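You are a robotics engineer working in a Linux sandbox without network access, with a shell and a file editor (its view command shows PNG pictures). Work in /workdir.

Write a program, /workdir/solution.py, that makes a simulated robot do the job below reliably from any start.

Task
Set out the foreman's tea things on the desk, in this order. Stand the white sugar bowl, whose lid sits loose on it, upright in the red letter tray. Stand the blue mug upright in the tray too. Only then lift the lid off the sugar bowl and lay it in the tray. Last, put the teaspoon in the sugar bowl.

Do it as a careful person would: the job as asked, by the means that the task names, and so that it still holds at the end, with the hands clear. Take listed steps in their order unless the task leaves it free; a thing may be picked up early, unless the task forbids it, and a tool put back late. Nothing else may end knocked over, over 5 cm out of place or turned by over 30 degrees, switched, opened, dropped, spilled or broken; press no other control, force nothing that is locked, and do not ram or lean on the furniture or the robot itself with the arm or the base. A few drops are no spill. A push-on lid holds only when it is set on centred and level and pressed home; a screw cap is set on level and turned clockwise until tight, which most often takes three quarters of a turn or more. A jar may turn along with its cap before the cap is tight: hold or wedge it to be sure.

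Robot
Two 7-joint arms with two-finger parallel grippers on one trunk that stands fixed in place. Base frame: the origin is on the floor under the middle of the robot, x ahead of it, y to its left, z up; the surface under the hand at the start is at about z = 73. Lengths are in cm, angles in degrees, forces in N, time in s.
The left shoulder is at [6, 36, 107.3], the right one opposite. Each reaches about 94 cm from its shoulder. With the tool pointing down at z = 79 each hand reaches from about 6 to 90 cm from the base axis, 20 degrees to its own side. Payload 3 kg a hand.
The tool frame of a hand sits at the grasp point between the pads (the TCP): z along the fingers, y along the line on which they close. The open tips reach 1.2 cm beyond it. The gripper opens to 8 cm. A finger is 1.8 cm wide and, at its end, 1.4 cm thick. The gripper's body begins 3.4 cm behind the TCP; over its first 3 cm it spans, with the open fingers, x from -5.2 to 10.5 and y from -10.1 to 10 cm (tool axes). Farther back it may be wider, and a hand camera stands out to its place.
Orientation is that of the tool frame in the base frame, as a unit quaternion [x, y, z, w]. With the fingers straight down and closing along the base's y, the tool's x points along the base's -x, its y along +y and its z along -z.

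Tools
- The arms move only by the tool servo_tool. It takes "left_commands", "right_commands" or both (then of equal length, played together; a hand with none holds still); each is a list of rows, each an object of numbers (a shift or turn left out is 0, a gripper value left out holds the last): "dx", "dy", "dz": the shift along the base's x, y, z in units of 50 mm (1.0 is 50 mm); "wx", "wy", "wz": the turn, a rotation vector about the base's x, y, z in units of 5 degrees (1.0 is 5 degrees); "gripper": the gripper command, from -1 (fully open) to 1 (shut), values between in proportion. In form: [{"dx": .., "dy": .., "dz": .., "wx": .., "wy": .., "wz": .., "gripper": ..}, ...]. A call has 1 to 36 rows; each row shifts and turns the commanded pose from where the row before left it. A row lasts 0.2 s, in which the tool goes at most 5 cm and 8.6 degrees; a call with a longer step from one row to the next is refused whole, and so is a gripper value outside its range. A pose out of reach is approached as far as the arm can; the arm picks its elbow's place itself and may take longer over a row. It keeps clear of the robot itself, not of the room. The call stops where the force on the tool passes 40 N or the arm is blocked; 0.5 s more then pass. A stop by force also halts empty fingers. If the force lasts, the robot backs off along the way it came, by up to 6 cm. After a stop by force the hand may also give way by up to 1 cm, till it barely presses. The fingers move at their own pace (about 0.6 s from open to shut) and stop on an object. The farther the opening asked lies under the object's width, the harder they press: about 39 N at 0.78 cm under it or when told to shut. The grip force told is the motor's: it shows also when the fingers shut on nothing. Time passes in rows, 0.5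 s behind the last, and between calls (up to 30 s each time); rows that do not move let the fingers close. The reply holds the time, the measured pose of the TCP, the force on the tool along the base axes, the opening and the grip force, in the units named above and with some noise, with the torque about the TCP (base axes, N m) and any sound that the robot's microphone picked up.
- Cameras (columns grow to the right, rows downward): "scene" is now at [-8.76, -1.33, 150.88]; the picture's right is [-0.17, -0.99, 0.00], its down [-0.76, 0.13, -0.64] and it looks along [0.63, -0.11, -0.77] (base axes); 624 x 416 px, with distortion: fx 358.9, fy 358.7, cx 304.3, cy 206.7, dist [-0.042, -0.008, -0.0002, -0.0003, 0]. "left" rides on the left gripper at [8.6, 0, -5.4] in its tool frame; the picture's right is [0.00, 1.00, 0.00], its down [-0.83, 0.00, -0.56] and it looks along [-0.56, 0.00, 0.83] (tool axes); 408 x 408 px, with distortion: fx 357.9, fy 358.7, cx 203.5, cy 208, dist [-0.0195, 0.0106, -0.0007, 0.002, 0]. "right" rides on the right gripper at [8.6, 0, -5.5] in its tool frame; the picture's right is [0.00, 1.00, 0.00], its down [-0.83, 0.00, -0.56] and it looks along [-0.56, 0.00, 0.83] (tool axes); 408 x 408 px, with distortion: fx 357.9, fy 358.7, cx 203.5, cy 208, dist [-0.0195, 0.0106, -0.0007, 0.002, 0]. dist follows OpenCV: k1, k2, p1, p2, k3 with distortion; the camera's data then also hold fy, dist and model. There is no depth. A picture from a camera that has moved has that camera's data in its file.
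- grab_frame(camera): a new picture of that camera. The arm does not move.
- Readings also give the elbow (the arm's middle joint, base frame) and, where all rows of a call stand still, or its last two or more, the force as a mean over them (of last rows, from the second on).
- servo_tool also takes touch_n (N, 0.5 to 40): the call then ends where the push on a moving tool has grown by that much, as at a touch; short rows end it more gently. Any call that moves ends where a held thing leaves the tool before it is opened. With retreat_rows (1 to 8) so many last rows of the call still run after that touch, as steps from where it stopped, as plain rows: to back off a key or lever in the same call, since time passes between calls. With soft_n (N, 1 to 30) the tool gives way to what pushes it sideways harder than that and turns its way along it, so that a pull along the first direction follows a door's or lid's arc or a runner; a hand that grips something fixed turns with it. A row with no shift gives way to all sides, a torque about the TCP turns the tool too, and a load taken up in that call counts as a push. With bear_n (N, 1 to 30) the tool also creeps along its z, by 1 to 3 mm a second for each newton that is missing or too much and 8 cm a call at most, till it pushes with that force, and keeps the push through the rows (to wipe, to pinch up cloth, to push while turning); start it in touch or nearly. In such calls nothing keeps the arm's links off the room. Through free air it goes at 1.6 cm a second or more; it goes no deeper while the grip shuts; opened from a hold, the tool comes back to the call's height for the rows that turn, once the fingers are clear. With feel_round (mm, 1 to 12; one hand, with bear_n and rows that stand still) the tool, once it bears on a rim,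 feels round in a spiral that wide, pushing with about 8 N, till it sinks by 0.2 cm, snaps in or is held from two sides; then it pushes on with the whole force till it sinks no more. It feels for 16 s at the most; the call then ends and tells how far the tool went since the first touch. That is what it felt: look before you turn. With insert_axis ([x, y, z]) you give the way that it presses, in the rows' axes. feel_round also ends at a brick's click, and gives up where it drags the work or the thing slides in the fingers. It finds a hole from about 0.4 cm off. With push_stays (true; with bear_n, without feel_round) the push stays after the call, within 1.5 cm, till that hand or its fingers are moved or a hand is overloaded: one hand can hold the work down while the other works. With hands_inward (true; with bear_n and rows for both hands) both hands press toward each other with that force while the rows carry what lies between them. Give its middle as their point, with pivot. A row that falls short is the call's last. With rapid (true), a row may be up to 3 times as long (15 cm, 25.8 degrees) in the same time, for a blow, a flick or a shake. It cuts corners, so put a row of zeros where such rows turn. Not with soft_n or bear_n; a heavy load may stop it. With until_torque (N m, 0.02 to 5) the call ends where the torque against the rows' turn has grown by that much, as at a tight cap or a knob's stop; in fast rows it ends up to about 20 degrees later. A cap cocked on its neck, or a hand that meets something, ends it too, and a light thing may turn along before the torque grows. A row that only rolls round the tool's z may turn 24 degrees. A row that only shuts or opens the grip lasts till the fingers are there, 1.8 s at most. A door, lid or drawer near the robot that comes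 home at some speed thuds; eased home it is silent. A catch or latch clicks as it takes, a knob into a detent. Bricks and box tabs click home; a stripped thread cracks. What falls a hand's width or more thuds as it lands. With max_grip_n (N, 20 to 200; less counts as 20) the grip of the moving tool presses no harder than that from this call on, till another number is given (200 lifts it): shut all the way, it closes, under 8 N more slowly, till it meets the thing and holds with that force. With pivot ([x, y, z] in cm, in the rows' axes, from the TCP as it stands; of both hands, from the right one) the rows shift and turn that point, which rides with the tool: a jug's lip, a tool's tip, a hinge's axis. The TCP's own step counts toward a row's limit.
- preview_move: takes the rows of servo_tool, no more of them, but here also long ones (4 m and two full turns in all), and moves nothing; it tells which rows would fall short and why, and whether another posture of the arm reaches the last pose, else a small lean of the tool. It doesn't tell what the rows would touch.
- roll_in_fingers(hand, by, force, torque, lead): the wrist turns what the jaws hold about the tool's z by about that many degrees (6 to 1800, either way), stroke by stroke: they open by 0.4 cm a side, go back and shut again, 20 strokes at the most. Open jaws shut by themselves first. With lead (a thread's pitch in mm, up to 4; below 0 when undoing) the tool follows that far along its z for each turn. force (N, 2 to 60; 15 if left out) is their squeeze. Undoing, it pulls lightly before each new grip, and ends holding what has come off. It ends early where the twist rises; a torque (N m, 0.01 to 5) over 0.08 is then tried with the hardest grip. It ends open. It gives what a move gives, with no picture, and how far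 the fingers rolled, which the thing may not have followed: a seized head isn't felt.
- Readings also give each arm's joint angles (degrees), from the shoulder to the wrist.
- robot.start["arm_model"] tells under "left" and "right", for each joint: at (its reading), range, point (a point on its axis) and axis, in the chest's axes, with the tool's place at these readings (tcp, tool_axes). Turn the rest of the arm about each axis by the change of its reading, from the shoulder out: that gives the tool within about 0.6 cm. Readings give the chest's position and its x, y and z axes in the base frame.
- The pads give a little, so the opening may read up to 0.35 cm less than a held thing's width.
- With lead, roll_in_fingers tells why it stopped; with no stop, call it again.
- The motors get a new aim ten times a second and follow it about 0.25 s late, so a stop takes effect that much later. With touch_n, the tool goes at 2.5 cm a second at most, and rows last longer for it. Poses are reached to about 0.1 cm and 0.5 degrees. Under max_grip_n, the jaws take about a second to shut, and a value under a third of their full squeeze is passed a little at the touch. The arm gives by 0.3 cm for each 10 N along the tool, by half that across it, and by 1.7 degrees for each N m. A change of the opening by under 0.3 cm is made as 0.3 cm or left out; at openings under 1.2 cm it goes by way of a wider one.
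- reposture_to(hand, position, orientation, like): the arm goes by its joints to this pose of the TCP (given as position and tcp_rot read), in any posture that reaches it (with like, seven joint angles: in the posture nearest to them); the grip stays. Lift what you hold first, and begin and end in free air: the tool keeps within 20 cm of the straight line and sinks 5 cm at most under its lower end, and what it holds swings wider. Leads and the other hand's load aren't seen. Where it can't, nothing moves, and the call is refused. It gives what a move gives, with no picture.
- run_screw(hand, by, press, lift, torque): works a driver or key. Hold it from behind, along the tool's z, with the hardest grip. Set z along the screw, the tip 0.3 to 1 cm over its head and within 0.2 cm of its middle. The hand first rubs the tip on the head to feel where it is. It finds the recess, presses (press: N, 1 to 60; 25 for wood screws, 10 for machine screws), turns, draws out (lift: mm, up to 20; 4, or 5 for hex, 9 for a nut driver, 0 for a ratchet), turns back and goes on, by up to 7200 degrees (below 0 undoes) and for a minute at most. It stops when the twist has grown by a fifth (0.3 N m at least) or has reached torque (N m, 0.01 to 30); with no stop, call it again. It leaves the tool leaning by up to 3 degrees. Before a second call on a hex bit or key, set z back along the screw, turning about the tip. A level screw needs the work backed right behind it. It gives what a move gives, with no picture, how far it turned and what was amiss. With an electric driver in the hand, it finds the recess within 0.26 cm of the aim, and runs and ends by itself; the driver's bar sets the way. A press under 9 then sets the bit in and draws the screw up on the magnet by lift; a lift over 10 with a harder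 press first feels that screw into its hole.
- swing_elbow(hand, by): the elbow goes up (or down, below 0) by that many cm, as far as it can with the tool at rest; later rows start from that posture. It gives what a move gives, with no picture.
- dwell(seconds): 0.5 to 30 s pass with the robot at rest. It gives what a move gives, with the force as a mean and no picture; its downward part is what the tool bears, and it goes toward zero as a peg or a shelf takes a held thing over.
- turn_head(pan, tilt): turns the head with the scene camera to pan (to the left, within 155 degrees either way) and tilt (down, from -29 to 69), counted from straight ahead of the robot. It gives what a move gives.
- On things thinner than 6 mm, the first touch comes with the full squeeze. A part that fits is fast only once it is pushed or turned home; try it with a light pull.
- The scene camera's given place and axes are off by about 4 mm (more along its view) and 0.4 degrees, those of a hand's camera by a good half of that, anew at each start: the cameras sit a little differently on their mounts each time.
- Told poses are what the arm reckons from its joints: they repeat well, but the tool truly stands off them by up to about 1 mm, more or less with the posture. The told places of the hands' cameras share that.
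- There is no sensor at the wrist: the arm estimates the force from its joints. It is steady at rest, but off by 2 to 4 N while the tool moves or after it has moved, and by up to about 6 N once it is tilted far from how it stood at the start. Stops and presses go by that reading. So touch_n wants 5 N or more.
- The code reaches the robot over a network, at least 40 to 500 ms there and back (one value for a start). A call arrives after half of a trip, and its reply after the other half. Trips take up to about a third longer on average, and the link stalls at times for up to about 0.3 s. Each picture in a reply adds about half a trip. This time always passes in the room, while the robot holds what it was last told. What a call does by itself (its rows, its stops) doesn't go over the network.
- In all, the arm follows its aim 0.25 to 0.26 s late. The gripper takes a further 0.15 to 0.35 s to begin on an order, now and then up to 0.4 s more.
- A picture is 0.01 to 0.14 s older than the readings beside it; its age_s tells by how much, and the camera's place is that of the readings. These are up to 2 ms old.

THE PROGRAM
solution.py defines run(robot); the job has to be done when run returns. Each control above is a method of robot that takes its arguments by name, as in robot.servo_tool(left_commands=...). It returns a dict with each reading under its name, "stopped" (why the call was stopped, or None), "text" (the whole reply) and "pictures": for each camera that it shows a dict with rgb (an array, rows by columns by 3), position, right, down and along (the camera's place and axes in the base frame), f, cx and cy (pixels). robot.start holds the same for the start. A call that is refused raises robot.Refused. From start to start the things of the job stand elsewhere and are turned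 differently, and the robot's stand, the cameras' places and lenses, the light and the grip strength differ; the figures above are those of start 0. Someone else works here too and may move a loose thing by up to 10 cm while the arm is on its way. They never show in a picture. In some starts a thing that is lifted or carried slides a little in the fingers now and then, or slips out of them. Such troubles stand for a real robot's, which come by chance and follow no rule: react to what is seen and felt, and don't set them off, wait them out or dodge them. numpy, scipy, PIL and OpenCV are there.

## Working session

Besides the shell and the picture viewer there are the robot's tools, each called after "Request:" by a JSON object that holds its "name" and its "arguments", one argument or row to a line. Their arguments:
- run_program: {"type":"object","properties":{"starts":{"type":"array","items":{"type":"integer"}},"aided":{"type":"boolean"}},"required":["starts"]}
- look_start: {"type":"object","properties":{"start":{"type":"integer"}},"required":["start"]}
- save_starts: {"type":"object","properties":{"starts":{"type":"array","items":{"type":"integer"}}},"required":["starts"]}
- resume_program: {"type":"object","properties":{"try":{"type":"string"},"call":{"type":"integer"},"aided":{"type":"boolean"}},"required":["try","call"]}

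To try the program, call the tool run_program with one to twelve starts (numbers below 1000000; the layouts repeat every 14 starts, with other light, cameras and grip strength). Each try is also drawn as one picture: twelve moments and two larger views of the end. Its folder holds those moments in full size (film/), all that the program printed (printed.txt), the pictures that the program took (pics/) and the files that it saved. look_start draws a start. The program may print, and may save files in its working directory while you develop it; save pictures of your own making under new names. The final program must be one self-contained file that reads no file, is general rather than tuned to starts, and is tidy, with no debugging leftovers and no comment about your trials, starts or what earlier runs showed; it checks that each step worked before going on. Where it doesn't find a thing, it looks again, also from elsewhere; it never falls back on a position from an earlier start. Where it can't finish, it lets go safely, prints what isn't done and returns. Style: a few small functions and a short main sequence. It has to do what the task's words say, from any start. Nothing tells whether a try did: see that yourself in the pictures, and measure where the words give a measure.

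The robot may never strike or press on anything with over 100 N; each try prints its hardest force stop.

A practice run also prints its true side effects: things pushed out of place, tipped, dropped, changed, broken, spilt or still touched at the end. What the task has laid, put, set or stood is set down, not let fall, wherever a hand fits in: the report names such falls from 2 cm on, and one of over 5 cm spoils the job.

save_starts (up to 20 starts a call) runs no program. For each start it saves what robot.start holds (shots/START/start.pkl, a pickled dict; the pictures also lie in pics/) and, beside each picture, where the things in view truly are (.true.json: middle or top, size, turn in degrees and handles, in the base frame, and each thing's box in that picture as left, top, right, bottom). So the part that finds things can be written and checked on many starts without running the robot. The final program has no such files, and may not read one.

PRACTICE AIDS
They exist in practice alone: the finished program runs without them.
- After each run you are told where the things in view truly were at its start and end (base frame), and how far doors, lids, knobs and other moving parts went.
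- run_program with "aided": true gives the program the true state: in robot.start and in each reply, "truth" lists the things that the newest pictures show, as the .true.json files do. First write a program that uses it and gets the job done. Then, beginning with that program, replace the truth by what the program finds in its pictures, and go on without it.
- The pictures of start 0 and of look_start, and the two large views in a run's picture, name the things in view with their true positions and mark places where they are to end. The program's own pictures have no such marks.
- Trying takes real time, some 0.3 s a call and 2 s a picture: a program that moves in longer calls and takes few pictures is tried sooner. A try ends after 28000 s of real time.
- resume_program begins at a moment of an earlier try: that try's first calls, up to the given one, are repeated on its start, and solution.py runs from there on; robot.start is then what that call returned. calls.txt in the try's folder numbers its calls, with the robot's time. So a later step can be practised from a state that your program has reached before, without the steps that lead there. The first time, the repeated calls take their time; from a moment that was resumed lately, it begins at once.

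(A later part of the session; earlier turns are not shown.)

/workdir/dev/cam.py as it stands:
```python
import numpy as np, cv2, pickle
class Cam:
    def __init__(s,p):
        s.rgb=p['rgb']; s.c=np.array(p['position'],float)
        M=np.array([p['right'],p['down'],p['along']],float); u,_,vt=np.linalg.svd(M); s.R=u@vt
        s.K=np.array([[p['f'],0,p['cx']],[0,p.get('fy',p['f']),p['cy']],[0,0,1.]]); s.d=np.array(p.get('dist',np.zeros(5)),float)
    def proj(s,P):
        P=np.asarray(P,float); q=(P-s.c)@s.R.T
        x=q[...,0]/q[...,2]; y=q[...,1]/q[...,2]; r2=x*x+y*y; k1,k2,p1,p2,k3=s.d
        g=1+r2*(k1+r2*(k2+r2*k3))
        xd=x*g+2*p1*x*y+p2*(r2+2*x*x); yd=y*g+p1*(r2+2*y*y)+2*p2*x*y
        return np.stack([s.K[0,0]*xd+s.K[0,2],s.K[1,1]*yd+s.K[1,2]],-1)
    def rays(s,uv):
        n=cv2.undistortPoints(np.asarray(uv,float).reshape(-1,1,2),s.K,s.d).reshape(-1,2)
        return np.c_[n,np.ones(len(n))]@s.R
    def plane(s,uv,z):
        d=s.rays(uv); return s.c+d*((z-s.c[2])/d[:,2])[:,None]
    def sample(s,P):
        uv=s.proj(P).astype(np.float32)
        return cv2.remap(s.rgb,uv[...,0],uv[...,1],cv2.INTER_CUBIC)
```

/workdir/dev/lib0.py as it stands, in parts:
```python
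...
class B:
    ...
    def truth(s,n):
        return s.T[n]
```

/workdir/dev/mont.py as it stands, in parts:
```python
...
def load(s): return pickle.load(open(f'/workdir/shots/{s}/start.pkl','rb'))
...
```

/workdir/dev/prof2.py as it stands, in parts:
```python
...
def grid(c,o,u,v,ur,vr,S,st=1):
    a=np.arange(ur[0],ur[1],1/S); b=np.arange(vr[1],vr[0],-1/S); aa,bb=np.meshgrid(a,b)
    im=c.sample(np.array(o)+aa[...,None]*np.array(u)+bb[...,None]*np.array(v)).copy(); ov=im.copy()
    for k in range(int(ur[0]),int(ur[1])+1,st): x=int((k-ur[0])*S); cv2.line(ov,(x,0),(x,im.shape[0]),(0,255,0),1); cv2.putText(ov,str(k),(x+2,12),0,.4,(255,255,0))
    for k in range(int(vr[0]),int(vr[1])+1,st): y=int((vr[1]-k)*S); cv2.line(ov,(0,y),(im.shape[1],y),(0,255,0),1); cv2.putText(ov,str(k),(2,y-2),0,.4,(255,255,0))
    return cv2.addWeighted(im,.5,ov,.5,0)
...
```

Request:
{"name": "run_program", "arguments": {
  "starts": [0,1,2,3,4,5,6,7,8,9,10,11],
  "aided": true
}}

```text
start 0: the program ran to its end; ended at 29 s after 32 calls; force stops 0; side effects: none; picture: runs/006_start0/film.png
truly, at the start (base frame, cm): sugar bowl middle [73.0, 3.0, 76.2], turned 180.0 degrees; card tray top [68.6, -41.1, 73.4], turned 170.0 degrees; mug middle [66.2, 22.2, 77.7], turned 176.0 degrees; sugar bowl lid middle [73.0, 3.0, 80.6], turned 180.0 degrees; teaspoon middle [65.2, 34.4, 73.7], turned -170.0 degrees; letter tray middle [68.6, -41.1, 76.2], turned 170.0 degrees
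truly, at the end (base frame, cm): sugar bowl middle [73.0, 3.0, 76.2], turned 180.0 degrees; card tray top [68.6, -41.1, 73.4], turned 170.0 degrees; mug middle [66.2, 22.2, 77.7], turned 176.0 degrees; sugar bowl lid middle [73.0, 3.0, 80.6], turned 180.0 degrees; teaspoon middle [65.2, 34.4, 73.7], turned -170.0 degrees; letter tray middle [68.6, -41.1, 76.2], turned 170.0 degrees
[0, 1, 0] [54.13, -29.94, 116.03]
[0, 0, 0] [54.13, -29.94, 116.03]
[0, 0, 0] [54.13, -29.94, 116.03]
[0, 0, -1] [54.01, -29.94, 111.03]
[0, 0, 0] [54.04, -29.97, 110.98]
[0, 0.01, 0] [54.04, -29.97, 110.99]
[0, 0, 0] [54.04, -29.97, 110.99]
[0, 0.01, 0] [54.05, -29.84, 111.0]
[0, -0.02, 0] [54.05, -29.94, 110.97]
[0, 0, -0.1] [54.04, -29.94, 110.52]
[0, 0, -0.1] [54.09, -29.92, 110.02]
105 every row is in reach
120 every row is in reach
135 every row is in reach
-105 every row is in reach
-120 every row is in reach
-135 every row is in reach
200 every row is in reach
215 every row is in reach

start 1: the program ran to its end; ended at 21 s after 13 calls; force stops 0; side effects: none; picture: runs/006_start1/film.png
truly, at the start (base frame, cm): sugar bowl middle [73.0, 13.0, 76.2], turned 180.0 degrees; card tray top [73.1, -27.0, 73.4], turned 10.0 degrees; mug middle [76.1, 48.8, 77.7], turned -43.0 degrees; sugar bowl lid middle [73.0, 13.0, 80.6], turned 180.0 degrees; teaspoon middle [78.3, 30.0, 73.7], turned 140.0 degrees; letter tray middle [73.1, -27.0, 76.2], turned 10.0 degrees; handset middle [103.4, -31.7, 79.6], turned -100.0 degrees
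truly, at the end (base frame, cm): sugar bowl middle [73.0, 13.0, 76.2], turned 180.0 degrees; card tray top [73.1, -27.0, 73.4], turned 10.0 degrees; mug middle [76.1, 48.8, 77.7], turned -43.0 degrees; sugar bowl lid middle [73.0, 13.0, 80.6], turned 180.0 degrees; teaspoon middle [78.3, 30.0, 73.7], turned 140.0 degrees

start 2: the program ran to its end; ended at 24 s after 13 calls; force stops 0; side effects: none; picture: runs/006_start2/film.png
truly, at the start (base frame, cm): sugar bowl middle [73.0, 13.0, 76.2], turned 180.0 degrees; card tray top [71.5, -30.0, 73.4], turned 13.0 degrees; mug middle [88.1, 41.2, 77.7], turned -106.0 degrees; sugar bowl lid middle [73.0, 13.0, 80.6], turned -180.0 degrees; teaspoon middle [60.4, 47.1, 73.7], turned -102.0 degrees; letter tray middle [71.5, -30.0, 76.2], turned 13.0 degrees
truly, at the end (base frame, cm): sugar bowl middle [73.0, 13.0, 76.2], turned 180.0 degrees; card tray top [71.5, -30.0, 73.4], turned 13.0 degrees; mug middle [88.1, 41.2, 77.7], turned -106.0 degrees; sugar bowl lid middle [73.0, 13.0, 80.6], turned -180.0 degrees; teaspoon middle [60.4, 47.1, 73.7], turned -102.0 degrees

start 3: the program ran to its end; ended at 24 s after 13 calls; force stops 0; side effects: none; picture: runs/006_start3/film.png
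truly, at the start (base frame, cm): sugar bowl middle [73.0, 3.0, 76.2], turned 180.0 degrees; card tray top [71.2, -28.7, 73.4], turned 11.0 degrees; mug middle [61.0, 37.8, 77.7], turned 51.0 degrees; sugar bowl lid middle [73.0, 3.0, 80.6], turned -180.0 degrees; teaspoon middle [62.1, 19.0, 73.7], turned 108.0 degrees; letter tray middle [71.2, -28.7, 76.2], turned 11.0 degrees
truly, at the end (base frame, cm): sugar bowl middle [73.0, 3.0, 76.2], turned 180.0 degrees; card tray top [71.2, -28.7, 73.4], turned 11.0 degrees; mug middle [61.0, 37.8, 77.7], turned 51.0 degrees; sugar bowl lid middle [73.0, 3.0, 80.6], turned -180.0 degrees; teaspoon middle [62.1, 19.0, 73.7], turned 108.0 degrees

start 4: the program ran to its end; ended at 22 s after 13 calls; force stops 0; side effects: none; picture: runs/006_start4/film.png
truly, at the start (base frame, cm): sugar bowl middle [73.0, 13.0, 76.2], turned 180.0 degrees; card tray top [70.9, -12.6, 73.4], turned 84.0 degrees; mug middle [91.3, 24.2, 77.7], turned 107.0 degrees; sugar bowl lid middle [73.0, 13.0, 80.6], turned 180.0 degrees; teaspoon middle [60.2, 8.0, 73.7], turned -164.0 degrees; letter tray middle [70.9, -12.6, 76.2], turned 84.0 degrees
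truly, at the end (base frame, cm): sugar bowl middle [73.0, 13.0, 76.2], turned 180.0 degrees; card tray top [70.9, -12.6, 73.4], turned 84.0 degrees; mug middle [91.3, 24.2, 77.7], turned 107.0 degrees; sugar bowl lid middle [73.0, 13.0, 80.6], turned 180.0 degrees; teaspoon middle [60.2, 8.0, 73.7], turned -164.0 degrees

start 5: the program ran to its end; ended at 23 s after 13 calls; force stops 0; side effects: none; picture: runs/006_start5/film.png
truly, at the start (base frame, cm): sugar bowl middle [73.0, 3.0, 76.2], turned 180.0 degrees; card tray top [73.7, -16.9, 73.4], turned 87.0 degrees; mug middle [59.6, 11.6, 77.7], turned 85.0 degrees; sugar bowl lid middle [73.0, 3.0, 80.6], turned -180.0 degrees; teaspoon middle [84.6, 9.0, 73.7], turned -91.0 degrees; letter tray middle [73.7, -16.9, 76.2], turned 87.0 degrees
truly, at the end (base frame, cm): sugar bowl middle [73.0, 3.0, 76.2], turned 180.0 degrees; card tray top [73.7, -16.9, 73.4], turned 87.0 degrees; mug middle [59.6, 11.6, 77.7], turned 85.0 degrees; sugar bowl lid middle [73.0, 3.0, 80.6], turned -180.0 degrees; teaspoon middle [84.6, 9.0, 73.7], turned -91.0 degrees

start 6: the program ran to its end; ended at 22 s after 13 calls; force stops 0; side effects: none; picture: runs/006_start6/film.png
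truly, at the start (base frame, cm): sugar bowl middle [73.0, 8.0, 76.2], turned 180.0 degrees; card tray top [69.2, -20.1, 73.4], turned 85.0 degrees; mug middle [67.3, 37.7, 77.7], turned -2.0 degrees; sugar bowl lid middle [73.0, 8.0, 80.6], turned -180.0 degrees; teaspoon middle [81.6, 32.2, 73.7], turned -5.0 degrees; letter tray middle [69.2, -20.1, 76.2], turned 85.0 degrees
truly, at the end (base frame, cm): sugar bowl middle [73.0, 8.0, 76.2], turned 180.0 degrees; card tray top [69.2, -20.1, 73.4], turned 85.0 degrees; mug middle [67.3, 37.7, 77.7], turned -2.0 degrees; sugar bowl lid middle [73.0, 8.0, 80.6], turned -180.0 degrees; teaspoon middle [81.6, 32.2, 73.7], turned -5.0 degrees

start 7: the program ran to its end; ended at 18 s after 13 calls; force stops 0; side effects: none; picture: runs/006_start7/film.png
truly, at the start (base frame, cm): sugar bowl middle [73.0, 8.0, 76.2], turned 180.0 degrees; card tray top [66.8, -19.8, 73.4], turned -178.0 degrees; mug middle [66.6, 24.6, 77.7], turned 132.0 degrees; sugar bowl lid middle [73.0, 8.0, 80.6], turned -180.0 degrees; teaspoon middle [70.8, 39.9, 73.7], turned 149.0 degrees; letter tray middle [66.8, -19.8, 76.2], turned -178.0 degrees
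truly, at the end (base frame, cm): sugar bowl middle [73.0, 8.0, 76.2], turned 180.0 degrees; card tray top [66.8, -19.8, 73.4], turned -178.0 degrees; mug middle [66.6, 24.6, 77.7], turned 132.0 degrees; sugar bowl lid middle [73.0, 8.0, 80.6], turned -180.0 degrees; teaspoon middle [70.8, 39.9, 73.7], turned 149.0 degrees

start 8: the program ran to its end; ended at 23 s after 13 calls; force stops 0; side effects: none; picture: runs/006_start8/film.png
truly, at the start (base frame, cm): sugar bowl middle [73.0, 13.0, 76.2], turned 180.0 degrees; card tray top [70.2, -23.0, 73.4], turned -180.0 degrees; mug middle [66.4, 52.6, 77.7], turned 56.0 degrees; sugar bowl lid middle [73.0, 13.0, 80.6], turned -180.0 degrees; teaspoon middle [72.5, 24.5, 73.7], turned 7.0 degrees; letter tray middle [70.2, -23.0, 76.2], turned -180.0 degrees
truly, at the end (base frame, cm): sugar bowl middle [73.0, 13.0, 76.2], turned 180.0 degrees; card tray top [70.2, -23.0, 73.4], turned -180.0 degrees; mug middle [66.4, 52.6, 77.7], turned 56.0 degrees; sugar bowl lid middle [73.0, 13.0, 80.6], turned -180.0 degrees; teaspoon middle [72.5, 24.5, 73.7], turned 7.0 degrees

start 9: the program ran to its end; ended at 20 s after 13 calls; force stops 0; side effects: none; picture: runs/006_start9/film.png
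truly, at the start (base frame, cm): sugar bowl middle [73.0, 8.0, 76.2], turned 180.0 degrees; card tray top [69.0, -13.8, 73.4], turned 86.0 degrees; mug middle [73.4, 20.1, 77.7], turned 86.0 degrees; sugar bowl lid middle [73.0, 8.0, 80.6], turned 180.0 degrees; teaspoon middle [79.0, 34.8, 73.7], turned 3.0 degrees; letter tray middle [69.0, -13.8, 76.2], turned 86.0 degrees
truly, at the end (base frame, cm): sugar bowl middle [73.0, 8.0, 76.2], turned 180.0 degrees; card tray top [69.0, -13.8, 73.4], turned 86.0 degrees; mug middle [73.4, 20.1, 77.7], turned 86.0 degrees; sugar bowl lid middle [73.0, 8.0, 80.6], turned 180.0 degrees; teaspoon middle [79.0, 34.8, 73.7], turned 3.0 degrees

start 10: the program ran to its end; ended at 23 s after 13 calls; force stops 0; side effects: none; picture: runs/006_start10/film.png
truly, at the start (base frame, cm): sugar bowl middle [73.0, 8.0, 76.2], turned 180.0 degrees; card tray top [67.6, -31.7, 73.4], turned 15.0 degrees; mug middle [92.3, 32.9, 77.7], turned -98.0 degrees; sugar bowl lid middle [73.0, 8.0, 80.6], turned -180.0 degrees; teaspoon middle [58.5, 27.5, 73.7], turned 120.0 degrees; letter tray middle [67.6, -31.7, 76.2], turned 15.0 degrees
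truly, at the end (base frame, cm): sugar bowl middle [73.0, 8.0, 76.2], turned 180.0 degrees; card tray top [67.6, -31.7, 73.4], turned 15.0 degrees; mug middle [92.3, 32.9, 77.7], turned -98.0 degrees; sugar bowl lid middle [73.0, 8.0, 80.6], turned -180.0 degrees; teaspoon middle [58.5, 27.5, 73.7], turned 120.0 degrees; letter tray middle [67.6, -31.7, 76.2], turned 15.0 degrees

start 11: the program ran to its end; ended at 24 s after 13 calls; force stops 0; side effects: none; picture: runs/006_start11/film.png
truly, at the start (base frame, cm): sugar bowl middle [73.0, 3.0, 76.2], turned 180.0 degrees; card tray top [71.4, -37.6, 73.4], turned 21.0 degrees; mug middle [79.0, 15.0, 77.7], turned 159.0 degrees; sugar bowl lid middle [73.0, 3.0, 80.6], turned -180.0 degrees; teaspoon middle [58.5, 28.2, 73.7], turned -97.0 degrees; letter tray middle [71.4, -37.6, 76.2], turned 21.0 degrees
truly, at the end (base frame, cm): sugar bowl middle [73.0, 3.0, 76.2], turned 180.0 degrees; card tray top [71.4, -37.6, 73.4], turned 21.0 degrees; mug middle [79.0, 15.0, 77.7], turned 159.0 degrees; sugar bowl lid middle [73.0, 3.0, 80.6], turned -180.0 degrees; teaspoon middle [58.5, 28.2, 73.7], turned -97.0 degrees
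```

```bash
cd /workdir; cat > dev/sv.py <<'E'
import sys; sys.path.insert(0,'dev')
from cam import *
def L(s,n,run='006'): return Cam(list(pickle.load(open(f'/workdir/runs/{run}_start{s}/g_{n}.pkl','rb'))['pictures'].values())[0])
if __name__=='__main__':
    xs=np.arange(125,45,-.25); ys=np.arange(85,-75,-.25); X,Y=np.meshgrid(xs,ys,indexing='ij'); P=np.stack([X,Y,0*X+73],-1)
    rows=[]
    for s in (2,10,4,11):
        a=L(s,'scene'); ims=[L(s,n).sample(P) for n in ('l0','l1','r0','r1')]
        m=ims[0].copy()
        for im,y in zip(ims[1:],(30,2,-22)): m[Y<y]=im[Y<y]
        rows.append(np.hstack([cv2.resize(a.rgb,(480,320)),a.sample(P),m]))
    cv2.imwrite('dev/v.png',np.vstack(rows)[...,::-1])
E
python3 dev/sv.py
```

```text
(no output)
```

View /workdir/dev/v.png

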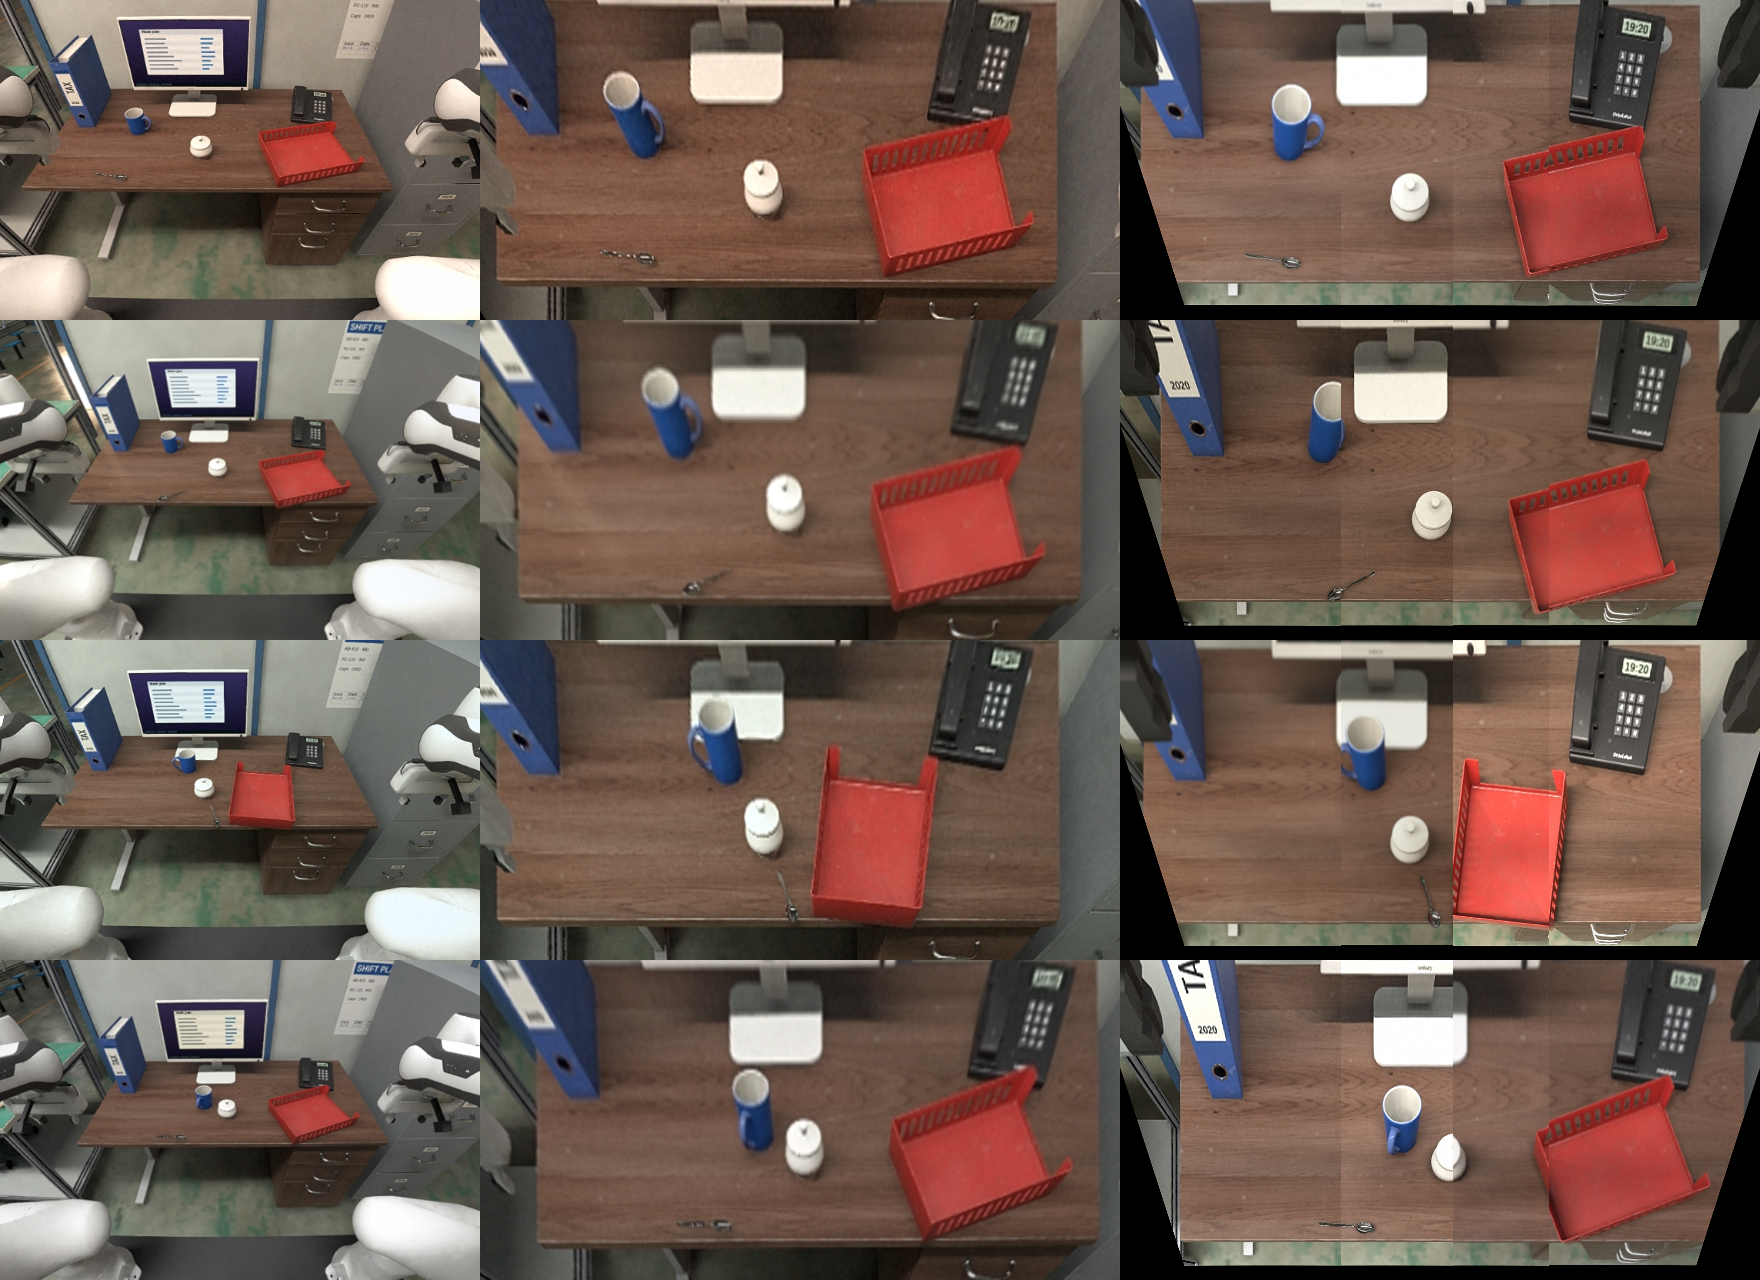

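```bash
cd /workdir; cat > dev/cs.py <<'E'
import sys; sys.path.insert(0,'dev')
from sv import *
from collections import defaultdict
S=defaultdict(list)
for s in range(12):
    T=pickle.load(open(f'runs/006_start{s}/truth.pkl','rb'))
    for n in ('scene','l0','l1','r0','r1'):
        c=L(s,n); im=cv2.GaussianBlur(c.rgb.astype(np.float32),(0,0),1)+4
        def add(k,P):
            uv=c.proj(np.array(P,float).reshape(-1,3)); h,w=im.shape[:2]
            for u,v in uv:
                if 3<u<w-3 and 3<v<(h-3 if n=='scene' else 300):
                    r,g,b=im[int(v),int(u)]; S[k].append([np.log(r/g),np.log(b/g),g])
        b=np.array(T['sugar bowl']['centre']); t=np.array(T['letter tray']['centre']); m=np.array(T['mug']['centre']); a=np.radians(T['mug']['yaw']); m=m-1.9*np.array([np.cos(a),np.sin(a),0])
        add('lid',[b+[-2,0,4],b+[0,2.5,4],b+[0,-2.5,4]]); add('belly',[b+[-4.3,0,1]])
        add('tray',[t+[x,y,-2.8] for x in (-4,0,6) for y in (-6,0,6)])
        d=c.c-m; d[2]=0; d/=np.linalg.norm(d); add('mug',[m+3.9*d+[0,0,z] for z in (-3,0,3)]); add('mugin',[m-3.6*d+[0,0,3.5]])
        add('wood',[[x,y,73] for x in (57,65,75) for y in (62,66)]+[[96,-5,73],[92,-8,73]])
        add('floor',[[48,y,73] for y in (0,10,20,30)])
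for k,v in S.items():
    print(k,len(v)); print(np.round(np.percentile(v,[0,2,10,50,90,98,100],axis=0).T,2))
E
python3 dev/cs.py
cat > dev/tr.py <<'E'
import sys; sys.path.insert(0,'dev')
from prof2 import *
a=np.radians(170); u=np.array([np.cos(a),np.sin(a),0]); v=np.array([-np.sin(a),np.cos(a),0]); o=np.array([68.6,-41.1,73])
i1=grid(L('grip_side'),o-17.25*v,u,[0,0,1],(-15,15),(-2,9),30)
import sv
c=sv.L(0,'r1'); i2=grid(c,o+[0,0,6.5],v,u,(-20,20),(-15,15),22.5,2)
cv2.imwrite('dev/v.png',np.vstack([i1,i2])[...,::-1])
E
python3 dev/tr.py
```

```text
lid 108
[[-4.0000e-02 -4.0000e-02 -1.0000e-02  1.0000e-02  3.0000e-02  6.0000e-02
   7.0000e-02]
 [-9.0000e-02 -9.0000e-02 -7.0000e-02 -2.0000e-02  0.0000e+00  1.0000e-02
   1.0000e-02]
 [ 1.9718e+02  2.0205e+02  2.2031e+02  2.4959e+02  2.5855e+02  2.5882e+02
   2.5892e+02]]
belly 36
[[-1.0000e-02 -0.0000e+00  0.0000e+00  4.0000e-02  7.0000e-02  9.0000e-02
   1.0000e-01]
 [-1.4000e-01 -1.2000e-01 -1.0000e-01 -6.0000e-02 -2.0000e-02 -0.0000e+00
  -0.0000e+00]
 [ 1.4731e+02  1.5307e+02  1.7596e+02  2.1551e+02  2.4911e+02  2.5861e+02
   2.5895e+02]]
tray 336
[[ 7.4000e-01  8.1000e-01  8.6000e-01  9.4000e-01  1.0000e+00  1.0400e+00
   1.0700e+00]
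 [-1.9000e-01 -1.8000e-01 -1.5000e-01 -1.0000e-01 -6.0000e-02 -5.0000e-02
  -4.0000e-02]
 [ 5.6960e+01  6.2030e+01  6.6940e+01  7.5820e+01  8.9270e+01  1.1075e+02
   1.2080e+02]]
mug 111
[[-8.2000e-01 -7.7000e-01 -7.1000e-01 -6.0000e-01 -2.2000e-01  2.0000e-02
   2.1000e-01]
 [-9.0000e-02  2.8000e-01  4.5000e-01  5.8000e-01  6.3000e-01  6.4000e-01
   6.4000e-01]
 [ 3.4760e+01  3.9360e+01  4.4480e+01  5.6060e+01  7.6260e+01  9.6800e+01
   1.2361e+02]]
mugin 26
[[-1.0000e-02 -1.0000e-02  0.0000e+00  4.0000e-02  8.0000e-02  1.1000e-01
   1.1000e-01]
 [-1.6000e-01 -1.6000e-01 -1.3000e-01 -8.0000e-02 -5.0000e-02 -3.0000e-02
  -3.0000e-02]
 [ 1.3569e+02  1.3602e+02  1.3971e+02  1.6630e+02  1.9267e+02  2.4140e+02
   2.4422e+02]]
wood 240
[[ 5.0000e-02  1.8000e-01  2.2000e-01  2.8000e-01  3.4000e-01  7.4000e-01
   1.3100e+00]
 [-3.0000e-01 -2.7000e-01 -2.4000e-01 -1.8000e-01 -1.4000e-01 -8.0000e-02
  -4.0000e-02]
 [ 3.7270e+01  7.0800e+01  8.3010e+01  9.5080e+01  1.1221e+02  1.2785e+02
   1.6379e+02]]
floor 48
[[-5.000e-02 -3.000e-02 -2.000e-02  4.000e-02  1.000e-01  1.500e-01
   1.500e-01]
 [-3.100e-01 -2.900e-01 -2.600e-01 -2.100e-01 -1.500e-01 -1.400e-01
  -1.300e-01]
 [ 2.563e+01  3.104e+01  3.221e+01  4.343e+01  6.400e+01  6.764e+01
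   6.782e+01]]
```

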